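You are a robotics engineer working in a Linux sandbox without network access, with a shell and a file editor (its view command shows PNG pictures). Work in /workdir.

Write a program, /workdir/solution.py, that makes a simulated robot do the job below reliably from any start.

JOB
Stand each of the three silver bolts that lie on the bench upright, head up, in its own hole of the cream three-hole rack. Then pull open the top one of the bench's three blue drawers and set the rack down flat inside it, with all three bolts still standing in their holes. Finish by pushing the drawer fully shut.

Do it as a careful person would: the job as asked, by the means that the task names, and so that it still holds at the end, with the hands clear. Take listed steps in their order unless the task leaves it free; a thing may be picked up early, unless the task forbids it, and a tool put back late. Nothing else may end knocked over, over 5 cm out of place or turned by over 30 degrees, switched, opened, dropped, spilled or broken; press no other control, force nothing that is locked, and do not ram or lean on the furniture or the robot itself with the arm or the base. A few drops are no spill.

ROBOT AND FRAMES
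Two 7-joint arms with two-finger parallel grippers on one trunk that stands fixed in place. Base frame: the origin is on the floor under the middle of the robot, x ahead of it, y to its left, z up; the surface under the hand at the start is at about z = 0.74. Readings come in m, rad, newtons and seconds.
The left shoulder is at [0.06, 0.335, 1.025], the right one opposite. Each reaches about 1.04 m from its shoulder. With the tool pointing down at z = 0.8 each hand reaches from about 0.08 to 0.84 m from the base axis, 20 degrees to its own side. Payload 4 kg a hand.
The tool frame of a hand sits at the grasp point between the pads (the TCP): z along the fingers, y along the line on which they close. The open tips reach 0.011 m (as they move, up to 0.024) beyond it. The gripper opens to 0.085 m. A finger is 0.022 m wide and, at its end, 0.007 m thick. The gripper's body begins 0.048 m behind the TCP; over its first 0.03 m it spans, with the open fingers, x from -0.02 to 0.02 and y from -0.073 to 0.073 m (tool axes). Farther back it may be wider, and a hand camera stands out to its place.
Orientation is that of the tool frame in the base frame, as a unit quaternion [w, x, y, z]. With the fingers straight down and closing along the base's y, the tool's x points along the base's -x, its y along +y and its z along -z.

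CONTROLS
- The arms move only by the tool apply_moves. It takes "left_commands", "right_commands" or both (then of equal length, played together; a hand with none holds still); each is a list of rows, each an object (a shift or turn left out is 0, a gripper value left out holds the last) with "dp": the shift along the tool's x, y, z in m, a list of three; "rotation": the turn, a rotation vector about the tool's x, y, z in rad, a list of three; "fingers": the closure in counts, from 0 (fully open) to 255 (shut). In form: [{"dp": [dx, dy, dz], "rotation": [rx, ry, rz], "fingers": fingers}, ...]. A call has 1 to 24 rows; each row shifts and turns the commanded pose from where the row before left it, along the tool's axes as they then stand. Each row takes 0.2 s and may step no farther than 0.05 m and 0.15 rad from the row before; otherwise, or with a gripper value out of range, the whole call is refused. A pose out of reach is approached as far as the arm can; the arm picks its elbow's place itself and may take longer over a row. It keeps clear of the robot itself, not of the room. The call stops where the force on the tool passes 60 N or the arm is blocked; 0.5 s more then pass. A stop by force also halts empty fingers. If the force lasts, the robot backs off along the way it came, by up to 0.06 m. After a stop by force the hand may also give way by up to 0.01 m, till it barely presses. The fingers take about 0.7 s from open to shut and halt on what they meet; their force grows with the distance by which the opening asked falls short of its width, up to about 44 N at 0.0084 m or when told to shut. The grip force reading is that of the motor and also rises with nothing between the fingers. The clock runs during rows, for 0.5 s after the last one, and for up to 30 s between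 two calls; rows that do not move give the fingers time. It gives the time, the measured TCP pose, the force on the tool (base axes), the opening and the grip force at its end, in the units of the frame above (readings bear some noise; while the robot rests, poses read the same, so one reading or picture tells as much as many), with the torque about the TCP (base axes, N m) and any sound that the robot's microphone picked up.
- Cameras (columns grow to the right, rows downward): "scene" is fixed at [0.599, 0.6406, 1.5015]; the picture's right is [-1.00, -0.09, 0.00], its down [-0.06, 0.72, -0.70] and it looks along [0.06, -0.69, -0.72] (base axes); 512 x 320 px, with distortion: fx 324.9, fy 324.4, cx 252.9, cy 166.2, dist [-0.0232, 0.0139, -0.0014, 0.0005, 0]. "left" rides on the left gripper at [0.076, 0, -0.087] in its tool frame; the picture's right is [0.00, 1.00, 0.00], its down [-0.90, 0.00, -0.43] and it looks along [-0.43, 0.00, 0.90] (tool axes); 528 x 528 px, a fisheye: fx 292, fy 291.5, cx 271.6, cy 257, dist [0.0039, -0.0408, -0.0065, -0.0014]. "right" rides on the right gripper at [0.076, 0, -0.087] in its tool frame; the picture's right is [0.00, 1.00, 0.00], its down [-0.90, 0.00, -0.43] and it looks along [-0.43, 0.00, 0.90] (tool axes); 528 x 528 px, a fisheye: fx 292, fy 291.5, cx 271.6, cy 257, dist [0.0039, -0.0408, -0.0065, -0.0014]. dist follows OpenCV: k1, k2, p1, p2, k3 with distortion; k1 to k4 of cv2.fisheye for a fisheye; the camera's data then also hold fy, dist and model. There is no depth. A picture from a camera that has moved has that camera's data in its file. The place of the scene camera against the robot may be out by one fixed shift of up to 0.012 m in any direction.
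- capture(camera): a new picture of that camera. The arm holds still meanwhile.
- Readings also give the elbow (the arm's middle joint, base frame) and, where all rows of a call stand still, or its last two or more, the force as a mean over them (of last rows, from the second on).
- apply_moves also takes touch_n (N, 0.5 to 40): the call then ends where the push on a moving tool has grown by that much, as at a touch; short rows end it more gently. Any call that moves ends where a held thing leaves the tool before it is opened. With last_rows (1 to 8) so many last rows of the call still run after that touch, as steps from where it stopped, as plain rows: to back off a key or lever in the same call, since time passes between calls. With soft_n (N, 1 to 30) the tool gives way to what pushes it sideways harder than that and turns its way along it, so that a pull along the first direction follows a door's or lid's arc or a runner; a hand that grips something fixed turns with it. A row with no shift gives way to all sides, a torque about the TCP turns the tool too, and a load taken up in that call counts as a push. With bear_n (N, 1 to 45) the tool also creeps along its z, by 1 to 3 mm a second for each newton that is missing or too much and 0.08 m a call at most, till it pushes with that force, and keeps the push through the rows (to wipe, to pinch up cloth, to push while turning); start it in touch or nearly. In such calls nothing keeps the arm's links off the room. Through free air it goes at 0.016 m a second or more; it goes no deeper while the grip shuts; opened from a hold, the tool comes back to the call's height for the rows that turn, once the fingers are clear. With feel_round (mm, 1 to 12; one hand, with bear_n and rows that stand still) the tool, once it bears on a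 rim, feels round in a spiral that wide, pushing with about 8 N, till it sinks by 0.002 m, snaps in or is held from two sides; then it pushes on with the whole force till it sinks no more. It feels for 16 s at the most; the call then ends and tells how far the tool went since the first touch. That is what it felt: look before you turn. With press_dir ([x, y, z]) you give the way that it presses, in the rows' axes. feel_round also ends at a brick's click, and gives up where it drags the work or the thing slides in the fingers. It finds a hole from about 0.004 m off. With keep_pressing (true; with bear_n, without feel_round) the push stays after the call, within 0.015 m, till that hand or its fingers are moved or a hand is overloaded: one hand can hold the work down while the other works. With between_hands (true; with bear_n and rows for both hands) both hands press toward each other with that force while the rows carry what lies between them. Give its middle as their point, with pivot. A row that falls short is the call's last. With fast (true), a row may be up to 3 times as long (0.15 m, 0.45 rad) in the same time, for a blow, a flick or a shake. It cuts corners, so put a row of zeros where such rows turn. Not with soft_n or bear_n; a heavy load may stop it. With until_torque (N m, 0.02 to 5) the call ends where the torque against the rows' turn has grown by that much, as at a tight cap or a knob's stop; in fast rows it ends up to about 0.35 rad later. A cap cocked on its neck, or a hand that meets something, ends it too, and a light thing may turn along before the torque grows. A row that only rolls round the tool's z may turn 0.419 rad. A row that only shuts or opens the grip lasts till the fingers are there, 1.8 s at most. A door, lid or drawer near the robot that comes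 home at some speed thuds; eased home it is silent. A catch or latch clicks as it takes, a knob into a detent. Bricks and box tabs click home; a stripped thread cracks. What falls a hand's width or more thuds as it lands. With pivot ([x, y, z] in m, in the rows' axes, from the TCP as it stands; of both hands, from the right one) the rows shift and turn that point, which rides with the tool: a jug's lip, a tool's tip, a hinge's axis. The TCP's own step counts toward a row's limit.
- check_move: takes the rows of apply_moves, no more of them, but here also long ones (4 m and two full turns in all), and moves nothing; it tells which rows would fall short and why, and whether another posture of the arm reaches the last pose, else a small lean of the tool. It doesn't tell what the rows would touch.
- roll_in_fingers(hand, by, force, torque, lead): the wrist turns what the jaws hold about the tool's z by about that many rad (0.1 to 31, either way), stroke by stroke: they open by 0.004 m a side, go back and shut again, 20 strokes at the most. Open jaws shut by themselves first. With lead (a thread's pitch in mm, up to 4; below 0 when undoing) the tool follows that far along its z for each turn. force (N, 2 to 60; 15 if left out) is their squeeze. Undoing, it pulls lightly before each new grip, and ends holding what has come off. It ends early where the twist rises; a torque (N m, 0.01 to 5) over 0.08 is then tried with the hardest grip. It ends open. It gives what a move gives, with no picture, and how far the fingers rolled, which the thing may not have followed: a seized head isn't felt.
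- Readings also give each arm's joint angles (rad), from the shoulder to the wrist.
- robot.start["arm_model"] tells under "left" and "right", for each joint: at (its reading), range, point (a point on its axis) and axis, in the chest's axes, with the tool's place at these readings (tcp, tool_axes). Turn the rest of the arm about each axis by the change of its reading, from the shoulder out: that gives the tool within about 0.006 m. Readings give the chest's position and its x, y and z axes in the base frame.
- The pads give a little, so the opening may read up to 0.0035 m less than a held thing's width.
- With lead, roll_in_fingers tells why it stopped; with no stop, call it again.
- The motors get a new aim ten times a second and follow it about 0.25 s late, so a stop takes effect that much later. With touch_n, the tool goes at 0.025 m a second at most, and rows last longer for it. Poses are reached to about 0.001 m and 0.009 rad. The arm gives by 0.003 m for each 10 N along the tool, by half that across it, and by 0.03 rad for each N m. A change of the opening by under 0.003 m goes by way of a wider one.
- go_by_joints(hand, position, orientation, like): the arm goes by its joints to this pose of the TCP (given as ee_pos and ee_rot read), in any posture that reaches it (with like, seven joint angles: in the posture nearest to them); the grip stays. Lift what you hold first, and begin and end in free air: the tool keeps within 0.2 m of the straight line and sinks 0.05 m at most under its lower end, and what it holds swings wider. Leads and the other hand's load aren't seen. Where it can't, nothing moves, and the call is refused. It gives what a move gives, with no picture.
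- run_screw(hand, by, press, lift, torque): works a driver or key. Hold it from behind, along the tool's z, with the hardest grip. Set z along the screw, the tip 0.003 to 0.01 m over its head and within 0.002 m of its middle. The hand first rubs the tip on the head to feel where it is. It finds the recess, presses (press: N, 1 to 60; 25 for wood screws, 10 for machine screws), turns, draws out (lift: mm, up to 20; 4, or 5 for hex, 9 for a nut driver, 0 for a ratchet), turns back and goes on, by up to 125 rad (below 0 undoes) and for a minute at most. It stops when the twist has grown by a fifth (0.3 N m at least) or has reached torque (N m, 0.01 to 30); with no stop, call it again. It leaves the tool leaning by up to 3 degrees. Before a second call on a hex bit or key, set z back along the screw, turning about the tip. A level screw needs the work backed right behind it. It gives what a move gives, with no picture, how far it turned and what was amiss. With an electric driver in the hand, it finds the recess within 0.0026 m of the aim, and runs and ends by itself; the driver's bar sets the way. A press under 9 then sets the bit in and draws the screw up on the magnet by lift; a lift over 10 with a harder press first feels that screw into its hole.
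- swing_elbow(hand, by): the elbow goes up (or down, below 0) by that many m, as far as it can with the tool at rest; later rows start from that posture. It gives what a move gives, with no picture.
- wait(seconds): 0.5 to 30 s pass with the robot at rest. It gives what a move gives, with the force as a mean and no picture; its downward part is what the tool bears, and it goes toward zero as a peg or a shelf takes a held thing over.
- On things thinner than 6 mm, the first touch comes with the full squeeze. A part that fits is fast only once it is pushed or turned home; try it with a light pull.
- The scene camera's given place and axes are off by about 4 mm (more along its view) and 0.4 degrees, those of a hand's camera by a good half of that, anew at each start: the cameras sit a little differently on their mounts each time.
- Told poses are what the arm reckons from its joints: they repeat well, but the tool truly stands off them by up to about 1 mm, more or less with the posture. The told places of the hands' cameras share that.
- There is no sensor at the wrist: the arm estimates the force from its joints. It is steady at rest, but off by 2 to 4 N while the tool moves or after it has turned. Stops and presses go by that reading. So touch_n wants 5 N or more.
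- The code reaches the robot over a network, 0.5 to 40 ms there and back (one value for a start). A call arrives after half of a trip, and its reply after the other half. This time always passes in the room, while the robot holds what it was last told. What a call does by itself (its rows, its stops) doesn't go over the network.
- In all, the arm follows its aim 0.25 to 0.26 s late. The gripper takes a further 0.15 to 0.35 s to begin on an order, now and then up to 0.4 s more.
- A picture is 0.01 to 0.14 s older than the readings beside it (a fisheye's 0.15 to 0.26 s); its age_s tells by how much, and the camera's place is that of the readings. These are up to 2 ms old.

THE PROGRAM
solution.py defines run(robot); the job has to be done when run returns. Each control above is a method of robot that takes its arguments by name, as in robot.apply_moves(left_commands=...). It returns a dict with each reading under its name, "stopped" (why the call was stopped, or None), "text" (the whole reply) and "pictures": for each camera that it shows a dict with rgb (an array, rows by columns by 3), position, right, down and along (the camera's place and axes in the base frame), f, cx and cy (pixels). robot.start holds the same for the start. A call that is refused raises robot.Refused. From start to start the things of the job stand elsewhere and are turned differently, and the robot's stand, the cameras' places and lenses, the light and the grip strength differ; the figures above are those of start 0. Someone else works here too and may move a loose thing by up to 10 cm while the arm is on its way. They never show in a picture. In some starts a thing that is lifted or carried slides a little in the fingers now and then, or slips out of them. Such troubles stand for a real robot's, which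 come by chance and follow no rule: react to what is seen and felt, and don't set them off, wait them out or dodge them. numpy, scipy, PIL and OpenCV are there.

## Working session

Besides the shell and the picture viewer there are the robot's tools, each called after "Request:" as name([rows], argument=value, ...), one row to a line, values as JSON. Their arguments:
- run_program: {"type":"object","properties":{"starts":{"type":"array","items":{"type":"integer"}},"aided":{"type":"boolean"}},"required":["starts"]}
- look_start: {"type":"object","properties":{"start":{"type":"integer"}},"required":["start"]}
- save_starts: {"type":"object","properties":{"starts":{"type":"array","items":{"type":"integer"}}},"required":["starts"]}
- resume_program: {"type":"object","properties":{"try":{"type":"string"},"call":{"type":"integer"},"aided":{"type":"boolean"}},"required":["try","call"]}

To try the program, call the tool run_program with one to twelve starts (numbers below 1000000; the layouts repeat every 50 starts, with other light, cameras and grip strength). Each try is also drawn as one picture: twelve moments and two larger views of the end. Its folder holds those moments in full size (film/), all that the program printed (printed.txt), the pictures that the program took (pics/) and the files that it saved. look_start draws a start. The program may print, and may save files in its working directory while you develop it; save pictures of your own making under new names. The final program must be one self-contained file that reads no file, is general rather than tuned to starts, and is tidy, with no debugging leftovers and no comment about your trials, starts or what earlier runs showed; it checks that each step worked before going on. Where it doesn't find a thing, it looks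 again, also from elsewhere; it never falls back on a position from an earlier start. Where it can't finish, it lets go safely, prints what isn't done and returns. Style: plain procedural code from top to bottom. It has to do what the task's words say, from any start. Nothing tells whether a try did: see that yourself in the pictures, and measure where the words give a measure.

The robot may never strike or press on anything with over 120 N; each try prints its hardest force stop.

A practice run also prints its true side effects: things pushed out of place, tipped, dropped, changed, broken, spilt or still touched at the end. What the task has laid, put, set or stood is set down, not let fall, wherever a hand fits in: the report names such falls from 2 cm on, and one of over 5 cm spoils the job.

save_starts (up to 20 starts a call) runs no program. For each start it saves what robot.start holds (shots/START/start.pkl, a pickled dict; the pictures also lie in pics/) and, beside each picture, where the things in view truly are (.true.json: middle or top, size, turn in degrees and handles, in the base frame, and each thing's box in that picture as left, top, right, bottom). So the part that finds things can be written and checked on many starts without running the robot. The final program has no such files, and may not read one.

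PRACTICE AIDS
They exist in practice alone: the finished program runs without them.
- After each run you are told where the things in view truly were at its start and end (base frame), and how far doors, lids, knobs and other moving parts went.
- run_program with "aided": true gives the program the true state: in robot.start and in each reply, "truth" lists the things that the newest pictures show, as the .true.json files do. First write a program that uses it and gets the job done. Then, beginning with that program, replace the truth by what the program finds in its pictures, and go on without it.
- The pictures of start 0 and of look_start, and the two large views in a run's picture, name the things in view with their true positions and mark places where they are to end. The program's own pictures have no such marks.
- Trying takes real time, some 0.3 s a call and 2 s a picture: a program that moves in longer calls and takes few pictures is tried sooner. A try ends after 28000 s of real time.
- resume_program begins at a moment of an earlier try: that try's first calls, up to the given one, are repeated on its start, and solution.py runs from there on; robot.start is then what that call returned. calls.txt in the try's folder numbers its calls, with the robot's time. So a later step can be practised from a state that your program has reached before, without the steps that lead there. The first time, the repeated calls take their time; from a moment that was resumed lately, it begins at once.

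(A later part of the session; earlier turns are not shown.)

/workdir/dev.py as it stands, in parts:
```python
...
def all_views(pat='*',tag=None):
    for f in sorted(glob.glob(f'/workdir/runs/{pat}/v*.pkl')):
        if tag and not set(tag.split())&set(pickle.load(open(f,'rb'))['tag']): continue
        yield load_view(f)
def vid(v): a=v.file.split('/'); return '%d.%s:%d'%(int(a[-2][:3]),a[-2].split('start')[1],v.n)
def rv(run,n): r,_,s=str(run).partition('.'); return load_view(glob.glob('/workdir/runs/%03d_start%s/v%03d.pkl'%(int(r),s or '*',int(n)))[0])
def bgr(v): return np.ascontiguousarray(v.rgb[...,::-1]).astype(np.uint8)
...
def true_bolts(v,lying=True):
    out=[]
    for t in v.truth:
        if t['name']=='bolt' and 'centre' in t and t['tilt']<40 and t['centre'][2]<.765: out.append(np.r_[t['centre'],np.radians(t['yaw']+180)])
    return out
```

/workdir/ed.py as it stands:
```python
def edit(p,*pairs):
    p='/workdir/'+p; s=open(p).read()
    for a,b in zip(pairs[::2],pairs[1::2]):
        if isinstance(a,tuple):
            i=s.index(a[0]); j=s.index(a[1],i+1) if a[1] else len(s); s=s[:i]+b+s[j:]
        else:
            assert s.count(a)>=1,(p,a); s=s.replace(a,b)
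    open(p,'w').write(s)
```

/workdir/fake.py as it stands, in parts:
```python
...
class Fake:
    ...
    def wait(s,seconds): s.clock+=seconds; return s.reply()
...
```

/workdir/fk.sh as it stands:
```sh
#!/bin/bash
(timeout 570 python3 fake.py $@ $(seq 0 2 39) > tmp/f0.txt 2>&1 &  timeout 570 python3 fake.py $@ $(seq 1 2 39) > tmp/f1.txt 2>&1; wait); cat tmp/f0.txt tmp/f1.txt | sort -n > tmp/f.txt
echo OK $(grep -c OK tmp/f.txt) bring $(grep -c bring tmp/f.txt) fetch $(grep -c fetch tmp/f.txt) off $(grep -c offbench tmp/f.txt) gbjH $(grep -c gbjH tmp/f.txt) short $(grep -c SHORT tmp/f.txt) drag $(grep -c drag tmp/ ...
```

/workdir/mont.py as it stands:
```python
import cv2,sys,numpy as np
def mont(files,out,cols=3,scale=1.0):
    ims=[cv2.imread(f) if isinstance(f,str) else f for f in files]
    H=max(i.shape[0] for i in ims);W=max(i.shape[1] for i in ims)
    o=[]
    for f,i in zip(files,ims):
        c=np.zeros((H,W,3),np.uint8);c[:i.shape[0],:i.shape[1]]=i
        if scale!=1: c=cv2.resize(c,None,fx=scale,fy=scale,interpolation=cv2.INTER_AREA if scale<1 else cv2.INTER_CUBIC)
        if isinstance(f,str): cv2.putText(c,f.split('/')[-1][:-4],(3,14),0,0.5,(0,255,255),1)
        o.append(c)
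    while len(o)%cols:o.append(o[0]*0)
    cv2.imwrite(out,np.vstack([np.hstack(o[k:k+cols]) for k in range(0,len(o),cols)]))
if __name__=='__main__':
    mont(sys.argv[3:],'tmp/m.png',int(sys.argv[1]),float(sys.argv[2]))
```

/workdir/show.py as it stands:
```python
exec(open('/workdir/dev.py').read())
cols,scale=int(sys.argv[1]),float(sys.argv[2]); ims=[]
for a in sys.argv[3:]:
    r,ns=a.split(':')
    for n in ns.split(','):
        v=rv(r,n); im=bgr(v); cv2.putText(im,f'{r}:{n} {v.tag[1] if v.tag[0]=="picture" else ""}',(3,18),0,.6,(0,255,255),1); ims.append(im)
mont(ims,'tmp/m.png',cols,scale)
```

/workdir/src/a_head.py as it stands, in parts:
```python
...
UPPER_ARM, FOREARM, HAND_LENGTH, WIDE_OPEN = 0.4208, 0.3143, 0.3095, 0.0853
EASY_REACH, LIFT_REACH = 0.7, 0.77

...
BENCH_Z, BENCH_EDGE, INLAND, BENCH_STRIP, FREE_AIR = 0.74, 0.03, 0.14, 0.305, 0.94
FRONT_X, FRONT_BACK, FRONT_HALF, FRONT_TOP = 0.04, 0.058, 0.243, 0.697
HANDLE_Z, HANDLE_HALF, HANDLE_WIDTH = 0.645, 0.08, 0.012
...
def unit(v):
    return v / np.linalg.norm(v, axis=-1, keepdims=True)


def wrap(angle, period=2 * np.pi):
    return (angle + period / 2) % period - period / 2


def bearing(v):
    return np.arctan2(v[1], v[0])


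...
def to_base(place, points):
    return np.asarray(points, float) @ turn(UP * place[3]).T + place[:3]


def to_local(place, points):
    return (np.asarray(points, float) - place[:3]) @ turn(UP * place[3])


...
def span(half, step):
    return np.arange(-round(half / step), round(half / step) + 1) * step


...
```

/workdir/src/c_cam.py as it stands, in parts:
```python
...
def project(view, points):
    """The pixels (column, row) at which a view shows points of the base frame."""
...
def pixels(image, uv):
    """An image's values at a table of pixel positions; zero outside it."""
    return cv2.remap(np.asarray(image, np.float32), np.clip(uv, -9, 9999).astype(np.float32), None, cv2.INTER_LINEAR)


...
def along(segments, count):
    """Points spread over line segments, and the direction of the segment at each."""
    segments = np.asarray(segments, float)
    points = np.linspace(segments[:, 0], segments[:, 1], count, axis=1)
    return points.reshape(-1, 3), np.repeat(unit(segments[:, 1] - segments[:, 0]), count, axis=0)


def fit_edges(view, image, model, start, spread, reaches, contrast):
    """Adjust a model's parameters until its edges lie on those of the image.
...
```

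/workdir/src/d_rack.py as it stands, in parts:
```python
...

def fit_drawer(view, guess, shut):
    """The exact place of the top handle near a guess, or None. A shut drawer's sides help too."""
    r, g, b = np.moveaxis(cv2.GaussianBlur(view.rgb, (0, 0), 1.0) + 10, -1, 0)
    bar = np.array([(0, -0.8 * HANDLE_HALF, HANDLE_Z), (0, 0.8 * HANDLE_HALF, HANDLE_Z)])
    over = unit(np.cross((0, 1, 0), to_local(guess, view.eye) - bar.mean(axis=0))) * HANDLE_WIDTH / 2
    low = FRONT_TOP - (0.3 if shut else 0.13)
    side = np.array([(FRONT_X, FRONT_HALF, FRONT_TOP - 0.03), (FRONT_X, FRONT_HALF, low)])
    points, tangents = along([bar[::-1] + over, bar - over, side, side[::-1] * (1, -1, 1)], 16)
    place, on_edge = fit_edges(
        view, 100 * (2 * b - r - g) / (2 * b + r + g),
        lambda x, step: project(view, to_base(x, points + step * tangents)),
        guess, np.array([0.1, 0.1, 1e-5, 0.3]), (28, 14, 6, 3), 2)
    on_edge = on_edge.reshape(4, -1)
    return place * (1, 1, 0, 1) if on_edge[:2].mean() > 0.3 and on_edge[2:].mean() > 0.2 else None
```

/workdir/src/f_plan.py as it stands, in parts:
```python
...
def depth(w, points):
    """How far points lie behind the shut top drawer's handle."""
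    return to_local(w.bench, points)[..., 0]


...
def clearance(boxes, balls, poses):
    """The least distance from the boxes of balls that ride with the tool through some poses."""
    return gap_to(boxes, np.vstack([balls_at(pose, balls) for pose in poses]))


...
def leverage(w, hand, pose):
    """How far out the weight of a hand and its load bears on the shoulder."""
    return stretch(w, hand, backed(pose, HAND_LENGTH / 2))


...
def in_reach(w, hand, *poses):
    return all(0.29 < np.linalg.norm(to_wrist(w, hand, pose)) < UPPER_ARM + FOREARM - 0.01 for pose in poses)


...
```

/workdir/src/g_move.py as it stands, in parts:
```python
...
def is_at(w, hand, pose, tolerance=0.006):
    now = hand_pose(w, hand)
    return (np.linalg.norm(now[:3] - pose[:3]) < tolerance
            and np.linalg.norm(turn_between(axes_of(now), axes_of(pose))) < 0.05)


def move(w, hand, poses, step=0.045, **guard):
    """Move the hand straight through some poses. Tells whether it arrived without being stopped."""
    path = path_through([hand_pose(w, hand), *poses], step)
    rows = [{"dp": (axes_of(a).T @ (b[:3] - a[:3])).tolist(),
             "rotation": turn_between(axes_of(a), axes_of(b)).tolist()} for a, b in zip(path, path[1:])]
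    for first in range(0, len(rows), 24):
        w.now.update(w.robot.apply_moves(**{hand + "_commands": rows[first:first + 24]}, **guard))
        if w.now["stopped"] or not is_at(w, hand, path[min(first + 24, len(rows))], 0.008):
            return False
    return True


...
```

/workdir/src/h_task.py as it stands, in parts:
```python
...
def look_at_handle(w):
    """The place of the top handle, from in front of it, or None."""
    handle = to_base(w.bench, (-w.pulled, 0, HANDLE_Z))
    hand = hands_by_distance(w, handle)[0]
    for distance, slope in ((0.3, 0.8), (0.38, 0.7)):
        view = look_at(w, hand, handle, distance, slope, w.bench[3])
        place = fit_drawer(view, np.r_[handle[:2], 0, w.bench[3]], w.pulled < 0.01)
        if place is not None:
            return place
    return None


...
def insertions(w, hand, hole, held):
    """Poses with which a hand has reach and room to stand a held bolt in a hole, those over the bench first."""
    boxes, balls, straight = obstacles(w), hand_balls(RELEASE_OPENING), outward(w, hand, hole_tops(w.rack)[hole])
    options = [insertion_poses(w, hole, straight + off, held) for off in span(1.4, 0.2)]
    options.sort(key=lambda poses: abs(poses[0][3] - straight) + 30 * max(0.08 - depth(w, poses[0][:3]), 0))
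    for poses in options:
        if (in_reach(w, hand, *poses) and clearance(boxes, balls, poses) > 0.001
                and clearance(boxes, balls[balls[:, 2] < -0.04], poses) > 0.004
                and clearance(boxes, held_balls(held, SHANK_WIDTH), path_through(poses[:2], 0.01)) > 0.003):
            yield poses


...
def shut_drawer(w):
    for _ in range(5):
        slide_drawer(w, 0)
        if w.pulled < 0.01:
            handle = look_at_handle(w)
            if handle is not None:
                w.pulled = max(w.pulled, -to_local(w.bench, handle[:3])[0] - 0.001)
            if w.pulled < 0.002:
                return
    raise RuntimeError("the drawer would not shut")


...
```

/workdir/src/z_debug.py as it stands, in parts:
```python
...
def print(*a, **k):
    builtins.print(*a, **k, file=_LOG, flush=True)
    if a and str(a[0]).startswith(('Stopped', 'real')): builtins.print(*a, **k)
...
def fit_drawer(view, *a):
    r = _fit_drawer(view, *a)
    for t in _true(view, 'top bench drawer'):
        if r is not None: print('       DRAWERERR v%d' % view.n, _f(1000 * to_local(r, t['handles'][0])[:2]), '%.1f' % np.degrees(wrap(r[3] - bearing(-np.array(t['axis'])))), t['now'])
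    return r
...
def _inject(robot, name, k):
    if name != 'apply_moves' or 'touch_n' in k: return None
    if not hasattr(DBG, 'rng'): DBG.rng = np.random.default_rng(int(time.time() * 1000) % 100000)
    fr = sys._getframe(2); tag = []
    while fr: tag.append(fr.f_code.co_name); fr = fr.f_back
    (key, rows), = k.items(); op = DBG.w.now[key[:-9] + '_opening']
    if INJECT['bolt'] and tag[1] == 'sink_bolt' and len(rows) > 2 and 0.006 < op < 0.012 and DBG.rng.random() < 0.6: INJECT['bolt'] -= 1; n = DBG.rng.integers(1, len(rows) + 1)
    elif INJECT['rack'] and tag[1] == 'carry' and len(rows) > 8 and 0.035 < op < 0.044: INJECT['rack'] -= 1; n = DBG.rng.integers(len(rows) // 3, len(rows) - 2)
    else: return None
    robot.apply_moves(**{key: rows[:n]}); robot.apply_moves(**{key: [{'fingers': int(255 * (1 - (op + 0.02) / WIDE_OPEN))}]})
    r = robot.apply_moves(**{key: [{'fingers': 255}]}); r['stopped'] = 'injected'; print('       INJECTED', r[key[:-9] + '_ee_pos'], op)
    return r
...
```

```bash
cd /workdir && cat > ev.sh <<'E'
#!/bin/bash
# notable events of all tries in a run
for d in runs/$(printf %03d $1)_start*; do echo -n "${d##*start}: "; python3 - $d/log.txt <<'P'
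import sys,re
out=[];last=''
for l in open(sys.argv[1]):
    m=re.search(r' v(\d+)',l); last=m.group(1) if m else last
    if 'INJECTED' in l: out.append('INJ'+('b' if float(l.split()[-1])<.02 else 'R')+'@v'+last)
    elif 'left the tool' in l and 'NOTE' in l: out.append('SLIP@v'+last)
    elif 'thud' in l and 'NOTE' in l: out.append('thud')
    elif 'STANDERR' in l: out.append('STANDERR@v'+last)
    elif 'REFUSED' in l: out.append('REF')
    elif 'RACKERR' in l:
        e=[float(x) for x in l.split('[')[1].split(']')[0].split()]
        if 'False' in l: out.append('norack@v'+last)
        elif max(map(abs,e))>2.6: out.append('rackerr%.1f@v'%max(map(abs,e))+last)
    elif 'BOLTERR' in l:
        e=[float(x) for x in l.split('[')[1].split(']')[0].split()]
        if 'close' not in l or max(map(abs,e[:2]))>2.6: out.append('bolterr%.0f'%max(map(abs,e[:2]))+'c'*('close' in l)+'@v'+last)
    elif '>stand_bolt' in l: out.append('S')
    elif '>fetch_bolt' in l: out.append('F')
    elif '<fetch_bolt -> False' in l: out.append('Fno')
    elif '>bring' in l: out.append('B')
    elif '>slide_drawer' in l: out.append('D')
    elif '<grip_rack' in l: out.append('G' if 'True' in l else 'Gfail@v'+last)
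    elif ' take ' in l and '-> False' in l: out.append('takefail@v'+last)
    elif "'touch_n': 6} -> False" in l: out.append('rim')
    elif ' sink_bolt' in l: out.append('in' if '-> True' in l else 'sinkfail')
    elif ' move ' in l and 'touch_n' not in l.split('->')[0] and '-> False' in l and 'left the tool' not in l and 'injected' not in l: out.append(('blocked' if 'blocked' in l else 'FORCE' if 'force' in l else 'short')+'@'+l.split()[0])
    elif 'change_posture' in l: out.append('P' if '-> True' in l else 'Pno')
    elif l.startswith('Stopped'): out.append(l[:60])
print(' '.join(out),'| v'+last)
P
done
E
chmod +x ev.sh; ./ev.sh 13; echo; ./ev.sh 12
```

```text
10: S in S in F S SLIP@v21 S in D P G D thud | v28
12: S in S in S SLIP@v17 S in D G D thud | v25
18: S in S in S in D P short@189.7 short@192.5 P G D P short@245.7 short@248.6 D P | v22
2: S in S in S in D P B P G G D | v26
24: bolterr99@v8 S P P in bolterr122@v12 S bolterr123@v15 S in S SLIP@v19 S in D G SLIP@v24 norack@v25 rackerr6.8@v26 G D thud | v30
34: S short@81.1 short@82.8 sinkfail in S takefail@v15 F S in F S in D B G G D thud | v35
4: P bolterr223@v6 bolterr4@v7 S P S in S in S Pno takefail@v20 S Pno in D P short@248.9 short@251.6 P G D P short@310.8 short@313.4 D P | v28
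9: S in S in S SLIP@v16 F P S in D B G G D | v28

11: S S S D G SLIP@v20 G D | v24
14: S S S takefail@v20 F S D B G G D P | v33
19: S takefail@v9 S S SLIP@v18 S F S D B G G D | v35
2: S S takefail@v15 S S D B short@225.4 Pno Gfail@v24 B norack@v26 Gfail@v26 B norack@v28 Gfail@v28 B norack@v30 Gfail@v30 B norack@v32 Gfail@v32 B norack@v34 Gfail@v34 B norack@v36 Gfail@v36 B norack@v38 Gfail@v38 Stopped: the rack could not be carried to the drawer. Not do | v39
22: S S S takefail@v18 S D B G G D thud | v28
30: S S SLIP@v13 S F S D P G D | v28
33: S SLIP@v9 S S F takefail@v20 F P S D B G G D thud | v32
34: S short@80.5 short@83.3 S F S D B norack@v25 Gfail@v25 B norack@v27 Gfail@v27 B norack@v29 Gfail@v29 B norack@v31 Gfail@v31 B norack@v33 Gfail@v33 B norack@v35 Gfail@v35 B norack@v37 Gfail@v37 B norack@v39 Gfail@v39 Stopped: the rack could not be carried to the drawer. Not do | v40
37: S S takefail@v13 S P bolterr3c@v16 S D B G G D | v27
5: S takefail@v11 S S S D B G G D thud | v30
6: S SLIP@v9 S S SLIP@v18 S S D B G G D thud | v32
8: S S F S D B G G D | v27
```

```bash
cd /workdir && for f in runs/01[23]*/log.txt; do grep -B5 ' take .*-> False' $f | grep -E 'move|set_fingers +[a-z]+ 0 ' | sed -E 's/ q \[[^]]*\]//; s/ +/ /g; s/([0-9]\.[0-9]{3})[0-9]/\1/g; s/\["stopped.*//; s/.touch_n.//' | sed "s/^/${f:6:10} /" | cut -c1-170; done
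```

```text
12_start14  161.3 move right ([0.711 -0.219 0.767 1.017 -0.19 0]) {: 7} -> True at [0.712 -0.218 0.767 1.018 -0.189 -0.002] F [1.4, 0.5, 0.2] [None]
12_start14  162.6 set_fingers right 0 -> 0 
12_start19  52.4 move right ([0.632 -0.432 0.767 0.805 -0.19 0]) {: 7} -> True at [0.632 -0.432 0.767 0.804 -0.191 -0.005] F [1.4, -1.2, 1.0] [None]
12_start19  53.7 set_fingers right 0 -> 0 
12_start22  148.9 move right ([0.706 -0.102 0.767 3.901 -0.19 0]) {: 7} -> True at [0.705 -0.104 0.767 -2.38 -0.184 0.002] F [-3.0, 1.0, 1.8] [None]
12_start22  150.0 set_fingers right 0 -> 0 
12_start33  156.8 move right ([0.733 -0.080 0.767 5.716 0.17 0]) {: 7} -> True at [0.732 -0.080 0.767 -0.568 0.172 0.002] F [0.7, -0.1, 2.1] [None]
12_start33  157.9 set_fingers right 0 -> 0 
12_start37  97.7 move right ([0.684 -0.314 0.767 3.603 -0.19 0]) {: 7} -> True at [0.684 -0.313 0.767 -2.679 -0.182 0.001] F [0.9, -0.1, 0.2] [None]
12_start37  98.8 set_fingers right 0 -> 0 
13_start34  119.4 move right ([0.799 -0.145 0.767 2.454 -0.29 0]) {: 7} -> True at [0.799 -0.145 0.768 2.457 -0.290 0.001] F [1.1, 0.8, -0.8] [None]
13_start34  120.5 set_fingers right 0 -> 0 sed: -e expression #1, char 16: unknown option to 's'
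sed: -e expression #1, char 16: unknown option to 's'
sed: -e expression #1, char 16: unknown option to 's'
sed: -e expression #1, char 16: unknown option to 's'
sed: -e expression #1, char 16: unknown option to 's'
sed: -e expression #1, char 16: unknown option to 's'
sed: -e expression #1, char 16: unknown option to 's'
```

```bash
cd /workdir && for a in 013_start18:189.7 013_start18:192.5 013_start18:245.7 013_start34:81.1 013_start34:82.8 012_start34:80.5 012_start2:225.4; do grep -h "^ *${a#*:} .* move " runs/${a%:*}/log.txt | sed -E 's/ +/ /g; s/([0-9]\.[0-9]{3})[0-9]/\1/g' | cut -c1-520; done; python3 show.py 3 0.7 13.24:8,12,15,25,26 13.4:6; grep -h BOLTERR runs/013_start24/log.txt | head -5;  grep -h -E 'RACKERR v2[56]' runs/013_start24/log.txt
```

```text
 189.7 move left ([0.232 0.578 0.649 1.528 -0.02 -0.908]) 0.018 -> False at [0.233 0.565 0.649 1.503 -0.042 -0.909] F [4.0, -20.2, -4.8] q [-2.43, 1.58, -0.67, 2.24, 0.83, 0.04, -0.18] [None]
 192.5 move left ([0.198 0.568 0.677 1.507 -0.047 -0.909]) 0.02 -> False at [0.195 0.582 0.678 1.514 -0.002 -0.900] F [2.1, 0.5, -0.6] q [-2.58, 1.52, -0.78, 2.25, 0.81, 0.2, -0.14] [None]
 245.7 move left ([0.470 0.566 0.649 1.532 -0.011 -0.902]) 0.018 -> False at [0.468 0.578 0.649 1.555 0.002 -0.900] F [-1.3, 14.3, -1.0] q [-1.36, 1.4, -0.44, 2.17, -2.48, 0.76, 2.35] [None]
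 81.1 move right ([0.980 0.075 0.825 0.416 1.302 0]) 0.025 -> False at [0.978 0.074 0.815 0.433 1.3 -0.021] F [3.3, -2.7, -3.6] q [0.52, 1.57, 0.52, 0.46, 0.26, -0.18, -0.78] [None]
 82.8 move right ([0.978 0.074 0.84 0.433 1.3 -0.021]) 0.02 -> False at [0.981 0.075 0.852 0.399 1.303 0.014] F [3.3, -3.1, -2.6] q [0.5, 1.5, 0.42, 0.5, 0.37, -0.16, -0.79] [None]
 80.5 move right ([0.979 0.075 0.824 0.416 1.314 0]) 0.025 -> False at [0.977 0.073 0.813 0.429 1.312 -0.012] F [1.3, -0.4, -3.2] q [0.53, 1.57, 0.6, 0.49, 0.23, -0.22, -0.82] [None]
 225.4 move left ([0.946 -0.091 0.846 -0.443 1.04 0]) -> False at [0.944 -0.090 0.837 -0.455 1.031 0.01] F [-1.5, 0.0, -1.3] q [0.45, 1.41, 0.02, 0.48, -0.04, 0.23, 0.03] [None]
       BOLTERR v8 [ 98.7 -81.9  -2. ] 173.9 
       BOLTERR v9 [-0.4 -2.4 -2. ] -0.6 close
       BOLTERR v12 [122.4 -81.6  -2. ] 173.9 
       BOLTERR v15 [122.8 -81.6  -2. ] 173.8 
       BOLTERR v16 [ 0.   0.4 -2. ] -0.2 close
       RACKERR v25 False [-33.6 117.3] -0.8 0 [0.613, -0.634, 0.76]
       RACKERR v26 True [6.848 -4.139] 0.8 0 [0.613, -0.634, 0.76]
```

View /workdir/tmp/m.png

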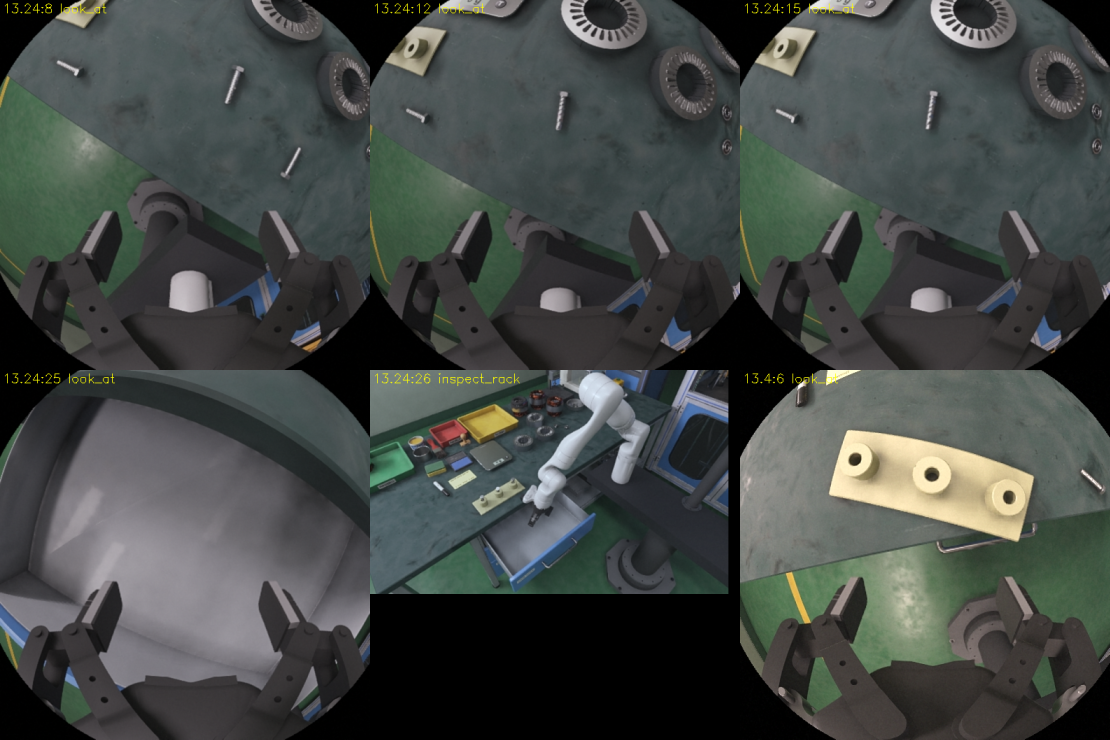

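```bash
cd /workdir && cat > tmp/t9.py <<'E'
exec(open('/workdir/dev.py').read())
for r,n in (('12.14',20),('12.19',9),('12.22',18),('12.33',20),('12.37',13),('13.34',15),('12.2',15),('12.5',11),('13.4',20)):
    v=rv(r,n); b=min(true_bolts(v),key=lambda b:np.linalg.norm(b[:2]-v.eye[:2])); A=true_bolts(v)
    later=[t for k in (1,2,3) for t in true_bolts(rv(r,n+k))]
    print(r,b[:2],'nearest later %.3f'%min(np.linalg.norm(t[:2]-b[:2]) for t in later))
E
python3 tmp/t9.py; grep DRAWERERR runs/01[123]*/log.txt | awk '{gsub(/[\[\]]/,""); if ($6*$6>.5||$4*$4>9||$5*$5>64) print}'; python3 show.py 3 0.8 13.18:$(grep -m1 -o 'DRAWERERR v[0-9]*' runs/013_start18/log.txt | cut -dv -f2) 13.4:$(grep -m1 -o 'DRAWERERR v[0-9]*' runs/013_start4/log.txt | cut -dv -f2) 13.2:5
```

```text
12.14 [ 0.706 -0.227] nearest later 0.058
12.19 [ 0.626 -0.44 ] nearest later 0.062
12.22 [ 0.713 -0.098] nearest later 0.072
12.33 [ 0.735 -0.083] nearest later 0.052
12.37 [ 0.693 -0.313] nearest later 0.072
13.34 [ 0.755 -0.177] nearest later 0.000
12.2 [ 0.624 -0.271] nearest later 0.071
12.5 [ 0.577 -0.342] nearest later 0.083
13.4 [ 0.808 -0.273] nearest later 0.085
runs/011_start1/log.txt:       DRAWERERR v5 2.139 -13.18 -2.8 0.0
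runs/011_start1/log.txt:       DRAWERERR v23 -0.4668 -12.63 -2.8 0.0
runs/011_start2/log.txt:       DRAWERERR v5 -1.368 9.832 0.6 0.0
runs/011_start34/log.txt:       DRAWERERR v5 0.0234 8.137 0.4 0.0
runs/012_start34/log.txt:       DRAWERERR v5 0.0466 9.922 0.5 0.0
runs/012_start37/log.txt:       DRAWERERR v27 -4.129 -7.954 -0.1 0.0
runs/013_start10/log.txt:       DRAWERERR v5 -1.613 9.435 0.6 0.0
runs/013_start18/log.txt:       DRAWERERR v5 1.98 -15.22 -2.9 0.0
runs/013_start18/log.txt:       DRAWERERR v22 1.546 -11.43 -2.3 0.0
runs/013_start2/log.txt:       DRAWERERR v5 -1.441 8.423 0.5 0.0
runs/013_start34/log.txt:       DRAWERERR v35 1.646 15.48 3.0 -0.0
runs/013_start4/log.txt:       DRAWERERR v5 0.9961 18.38 3.8 0.0
```

View /workdir/tmp/m.png

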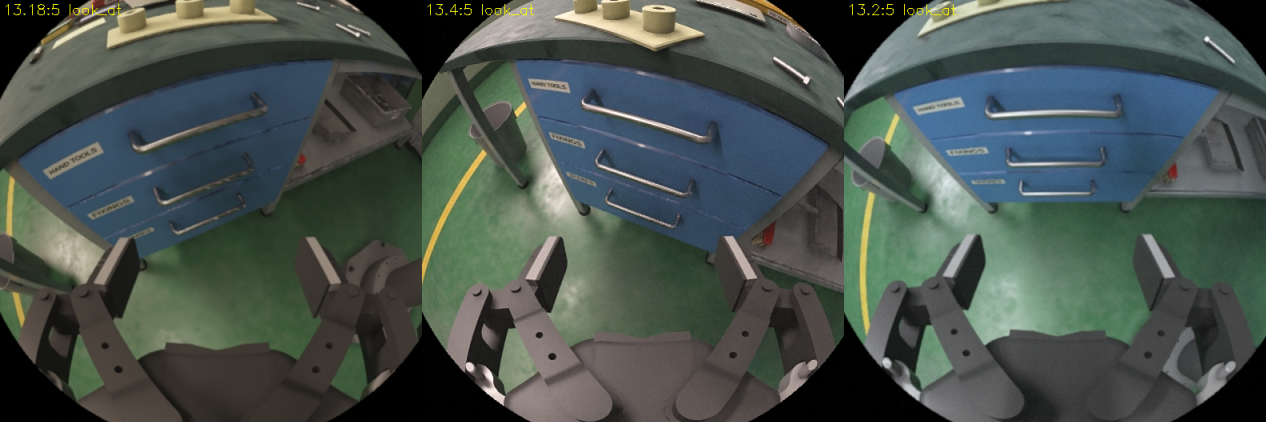

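```bash
cd /workdir && cat > tmp/t10.py <<'E'
exec(open('/workdir/dev.py').read())
def true_drawer(v):
    for t in v.truth:
        if t['name']=='top bench drawer' and 'handles' in t: return np.r_[t['handles'][0][:2],0,bearing(-np.array(t['axis']))]
def draw(im,v,p,c):
    for seg in ([(0,-.064,HANDLE_Z),(0,.064,HANDLE_Z)],[(FRONT_X,FRONT_HALF,.69),(FRONT_X,FRONT_HALF,.3)],[(FRONT_X,-FRONT_HALF,.69),(FRONT_X,-FRONT_HALF,.3)],[(BENCH_EDGE,-.24,.70),(BENCH_EDGE,.24,.70)],[(BENCH_EDGE,-.4,.74),(BENCH_EDGE,.4,.74)]):
        for u in project(v,to_base(p,along([seg],14)[0])): cv2.circle(im,tuple(np.round(u).astype(int)),1,c,-1)
ims=[];E=[]
for v in all_views('01*','look_at_handle'):
    t=true_drawer(v)
    if t is None: continue
    g=v.w.bench
    r=fit_drawer(v,g,True)
    e=np.r_[1000*to_local(r,t[:3])[:2],np.degrees(wrap(r[3]-t[3]))] if r is not None else np.full(3,99.)
    E.append(e)
    if abs(e[2])>.7 or abs(e[0])>3:
        print(vid(v),e.round(1),'guess',np.r_[1000*to_local(g,t[:3])[:2],np.degrees(wrap(g[3]-t[3]))].round(1)); im=bgr(v); draw(im,v,t,(0,255,0))
        if r is not None: draw(im,v,r,(0,0,255))
        ims.append(im[:350])
E=np.array(E); print(len(E),E.mean(0).round(2),E.std(0).round(2),abs(E).max(0).round(2))
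if ims: mont(ims[-4:],'tmp/m.png',2,1.1)
E
python3 tmp/t10.py
```

```text
10.3:5 [  1.4 -16.3  -3.6] guess [13.  -1.7 -0.6]
10.3:18 [  1.1 -16.2  -3.7] guess [  2.6 -13.6  -3.2]
11.1:5 [  1.2 -15.3  -3.1] guess [-2.   7.5  1.1]
11.1:23 [ -0.5 -13.1  -2.9] guess [  2.1 -13.2  -2.8]
12.37:27 [-4.2  6.7  0.1] guess [-2.   3.6 -0.4]
13.18:5 [  2.1 -15.7  -2.8] guess [ 1.1 13.2 -1.9]
13.18:22 [  1.5 -11.1  -2.3] guess [  2.  -15.2  -2.9]
13.34:35 [ 1.6 15.5  3. ] guess [-0.1  6.3 -0.2]
13.4:5 [ 1.  18.4  3.8] guess [ 6.1  1.2 -0.5]
55 [-0.7   0.84 -0.09] [1.16 8.51 1.24] [ 4.18 18.38  3.84]
```

View /workdir/tmp/m.png

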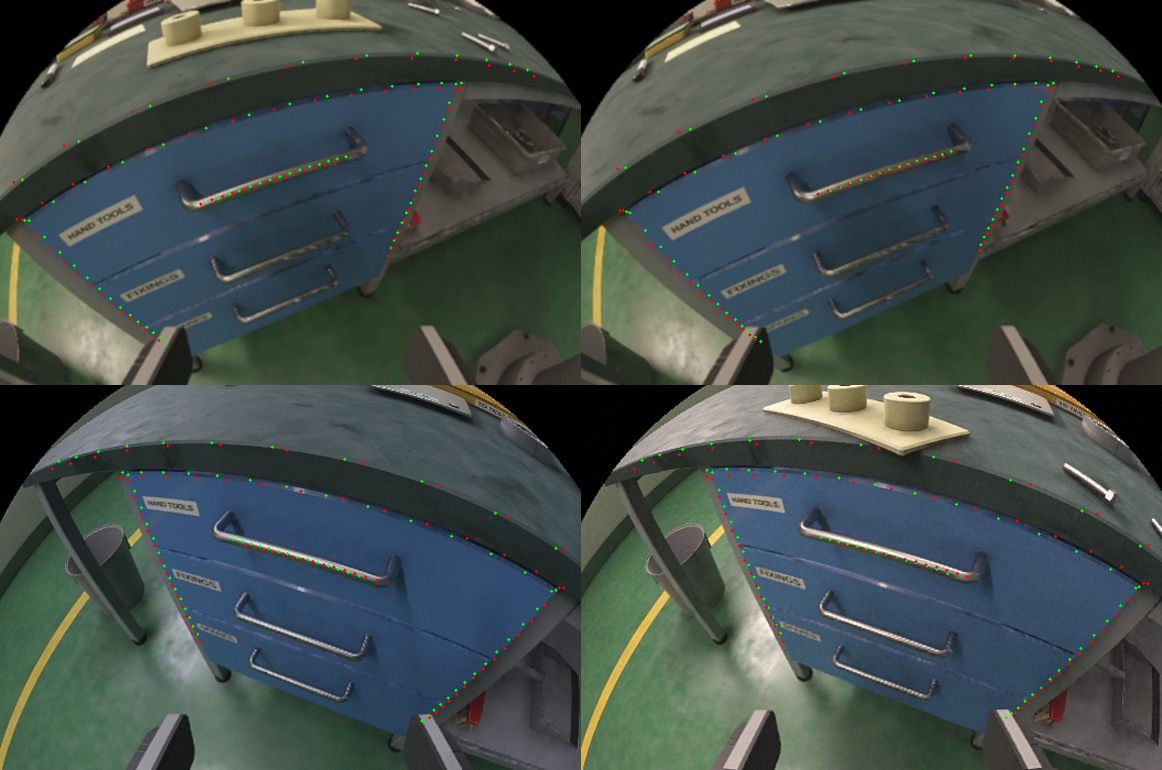

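```bash
cd /workdir && cat > tmp/t11.py <<'E'
exec(open('/workdir/tmp/t10.py').read().split('ims=[]')[0])
obs=[]
def model(p):
    fx,half,top,ex,hx=p
    return [[(fx,half,.667),(fx,half,.4)],[(fx,-half,.4),(fx,-half,.667)],[(ex,-.22,top),(ex,.22,top)]]
for v in all_views('01*','look_at_handle'):
    t=true_drawer(v)
    if t is None: continue
    r,g,b=np.moveaxis(cv2.GaussianBlur(v.rgb,(0,0),1.)+10,-1,0); im=100*(2*b-r-g)/(2*b+r+g)
    P,T=along(model([.04,.245,.70,.03,0]),16); uv=project(v,to_base(t,P)); tg=unit(project(v,to_base(t,P+1e-4*T))-uv); n=tg[:,::-1]*[-1,1]
    off=span(9,.25); L=uv[:,None]+off[:,None]*n[:,None]; pr=np.mean([pixels(im,L+k*tg[:,None]) for k in(-1,0,1)],0); d=(pr[:,:-8]-pr[:,8:])*pixels(v.clear,L[:,4:-4])
    obs.append((v,t,uv+off[d.argmax(1)+4,None]*n,n,d.max(1)>2))
def res(p): return np.array([((project(v,to_base(t,along(model(p),16)[0]))-f)*n).sum(1)*g for v,t,f,n,g in obs])
f=least_squares(lambda p:res(p).ravel(),[.04,.245,.70,.03,0],loss='cauchy',x_scale=.01); print(f.x.round(4)); R=res(f.x).reshape(len(obs),3,16); print(np.median(R,2).std(0), np.mean([o[4].reshape(3,16).mean(1) for o in obs],0))
E
python3 tmp/t11.py
```

```text
[0.0381 0.2464 0.7    0.0373 0.    ]
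[0.43530946 0.51582232 0.58299284] [1. 1. 1.]
```

```bash
cd /workdir && cat > tmp/e.py <<'E'
from ed import edit
edit('src/a_head.py','= 0.04, 0.058, 0.243, 0.697','= 0.038, 0.058, 0.2465, 0.699')
edit('src/d_rack.py',('def fit_drawer',None),'''def fit_drawer(view, guess):
    """The exact place of the top handle near a guess, from its bar and the outline of the drawer's front, or None."""
    r, g, b = np.moveaxis(cv2.GaussianBlur(view.rgb, (0, 0), 1.0) + 10, -1, 0)
    bar = np.array([(0, -0.8 * HANDLE_HALF, HANDLE_Z), (0, 0.8 * HANDLE_HALF, HANDLE_Z)])
    over = unit(np.cross((0, 1, 0), to_local(guess, view.eye) - bar.mean(axis=0))) * HANDLE_WIDTH / 2
    corners = [(FRONT_X, side * FRONT_HALF, FRONT_TOP - drop) for side, drop in ((-1, 0.14), (-1, 0), (1, 0), (1, 0.14))]
    points, tangents = along([bar[::-1] + over, bar - over, *zip(corners, corners[1:])], 16)
    place, on_edge = fit_edges(
        view, 100 * (2 * b - r - g) / (2 * b + r + g),
        lambda x, step: project(view, to_base(x, points + step * tangents)),
        guess, np.array([0.1, 0.1, 1e-5, 0.3]), (28, 14, 6, 3), 2)
    on_edge = on_edge.reshape(5, -1)
    return place * (1, 1, 0, 1) if on_edge[:2].mean() > 0.3 and on_edge[2:].mean() > 0.4 else None
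''')
edit('src/h_task.py','np.r_[handle[:2], 0, w.bench[3]], w.pulled < 0.01)','np.r_[handle[:2], 0, w.bench[3]])')
edit('tmp/t10.py','fit_drawer(v,g,True)','fit_drawer(v,g+np.random.uniform(-1,1,4)*[.015,.015,0,.04])')
E
PYTHONPATH=. python3 tmp/e.py; python3 tmp/t10.py; python3 tmp/t10.py
```

```text
10.3:18 [-1.8 -3.1 -0.9] guess [  2.6 -13.6  -3.2]
12.37:27 [-3.5 -0.9 -0.2] guess [-2.   3.6 -0.4]
13.4:5 [-2.1  4.6  1.1] guess [ 6.1  1.2 -0.5]
55 [-0.47  0.02  0.02] [0.79 1.49 0.31] [3.49 4.56 1.05]
10.3:18 [-1.8 -3.3 -0.9] guess [  2.6 -13.6  -3.2]
12.37:27 [-3.5 -0.7 -0.2] guess [-2.   3.6 -0.4]
13.24:5 [ 1.  -3.1 -1. ] guess [-4.8  6.8  1.3]
13.4:5 [-2.1  4.4  1. ] guess [ 6.1  1.2 -0.5]
55 [-0.47 -0.09 -0.  ] [0.8  1.55 0.35] [3.49 4.44 1.04]
```

```bash
cd /workdir && sed -i 's/((-1, 0.14), (-1, 0), (1, 0), (1, 0.14))/((-1, 0.28), (-1, 0), (1, 0), (1, 0.28))/' src/d_rack.py && python3 tmp/t10.py; cat > tmp/e.py <<'E'
from ed import edit
edit('src/g_move.py','''        if w.now["stopped"] or not is_at(w, hand, path[min(first + 24, len(rows))], 0.008):
            return False
''','''        last = path[min(first + 24, len(rows))]
        if not (w.now["stopped"] or is_at(w, hand, last, 0.004)):
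            w.now.update(w.robot.wait(seconds=0.8))
        if w.now["stopped"] or not is_at(w, hand, last, 0.008):
            return False
''')
edit('src/a_head.py','EASY_REACH, LIFT_REACH = 0.7, 0.77','EASY_REACH, LIFT_REACH, STEADY_REACH = 0.7, 0.77, 0.82')
edit('src/h_task.py','''        if (in_reach(w, hand, *poses) and clearance(boxes, balls, poses) > 0.001
''','''        if (in_reach(w, hand, *poses) and leverage(w, hand, poses[1]) < STEADY_REACH
                and clearance(boxes, balls, poses) > 0.001
''',
'''            if handle is not None:
                w.pulled = max(w.pulled, -to_local(w.bench, handle[:3])[0] - 0.001)''','''            if handle is not None and depth(w, handle[:3]) < -0.005:
                w.pulled = -depth(w, handle[:3])''')
edit('src/z_debug.py',"tag[1] == 'sink_bolt'","'sink_bolt' in tag[:3]","tag[1] == 'carry'","'carry' in tag[:3]")
E
PYTHONPATH=. python3 tmp/e.py; ./fk.sh; ./build.sh
```

```text
12.37:27 [-3.7 -1.8 -0.2] guess [-2.   3.6 -0.4]
13.24:5 [ 1.1 -2.7 -0.9] guess [-4.8  6.8  1.3]
13.4:5 [-2.2  3.8  0.9] guess [ 6.1  1.2 -0.5]
55 [-0.63 -0.03  0.01] [0.83 1.42 0.29] [3.67 3.76 0.9 ]
OK 40 bring 16 fetch 10 off 2 gbjH 0 short 0 drag 0
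1657 solution.py
```

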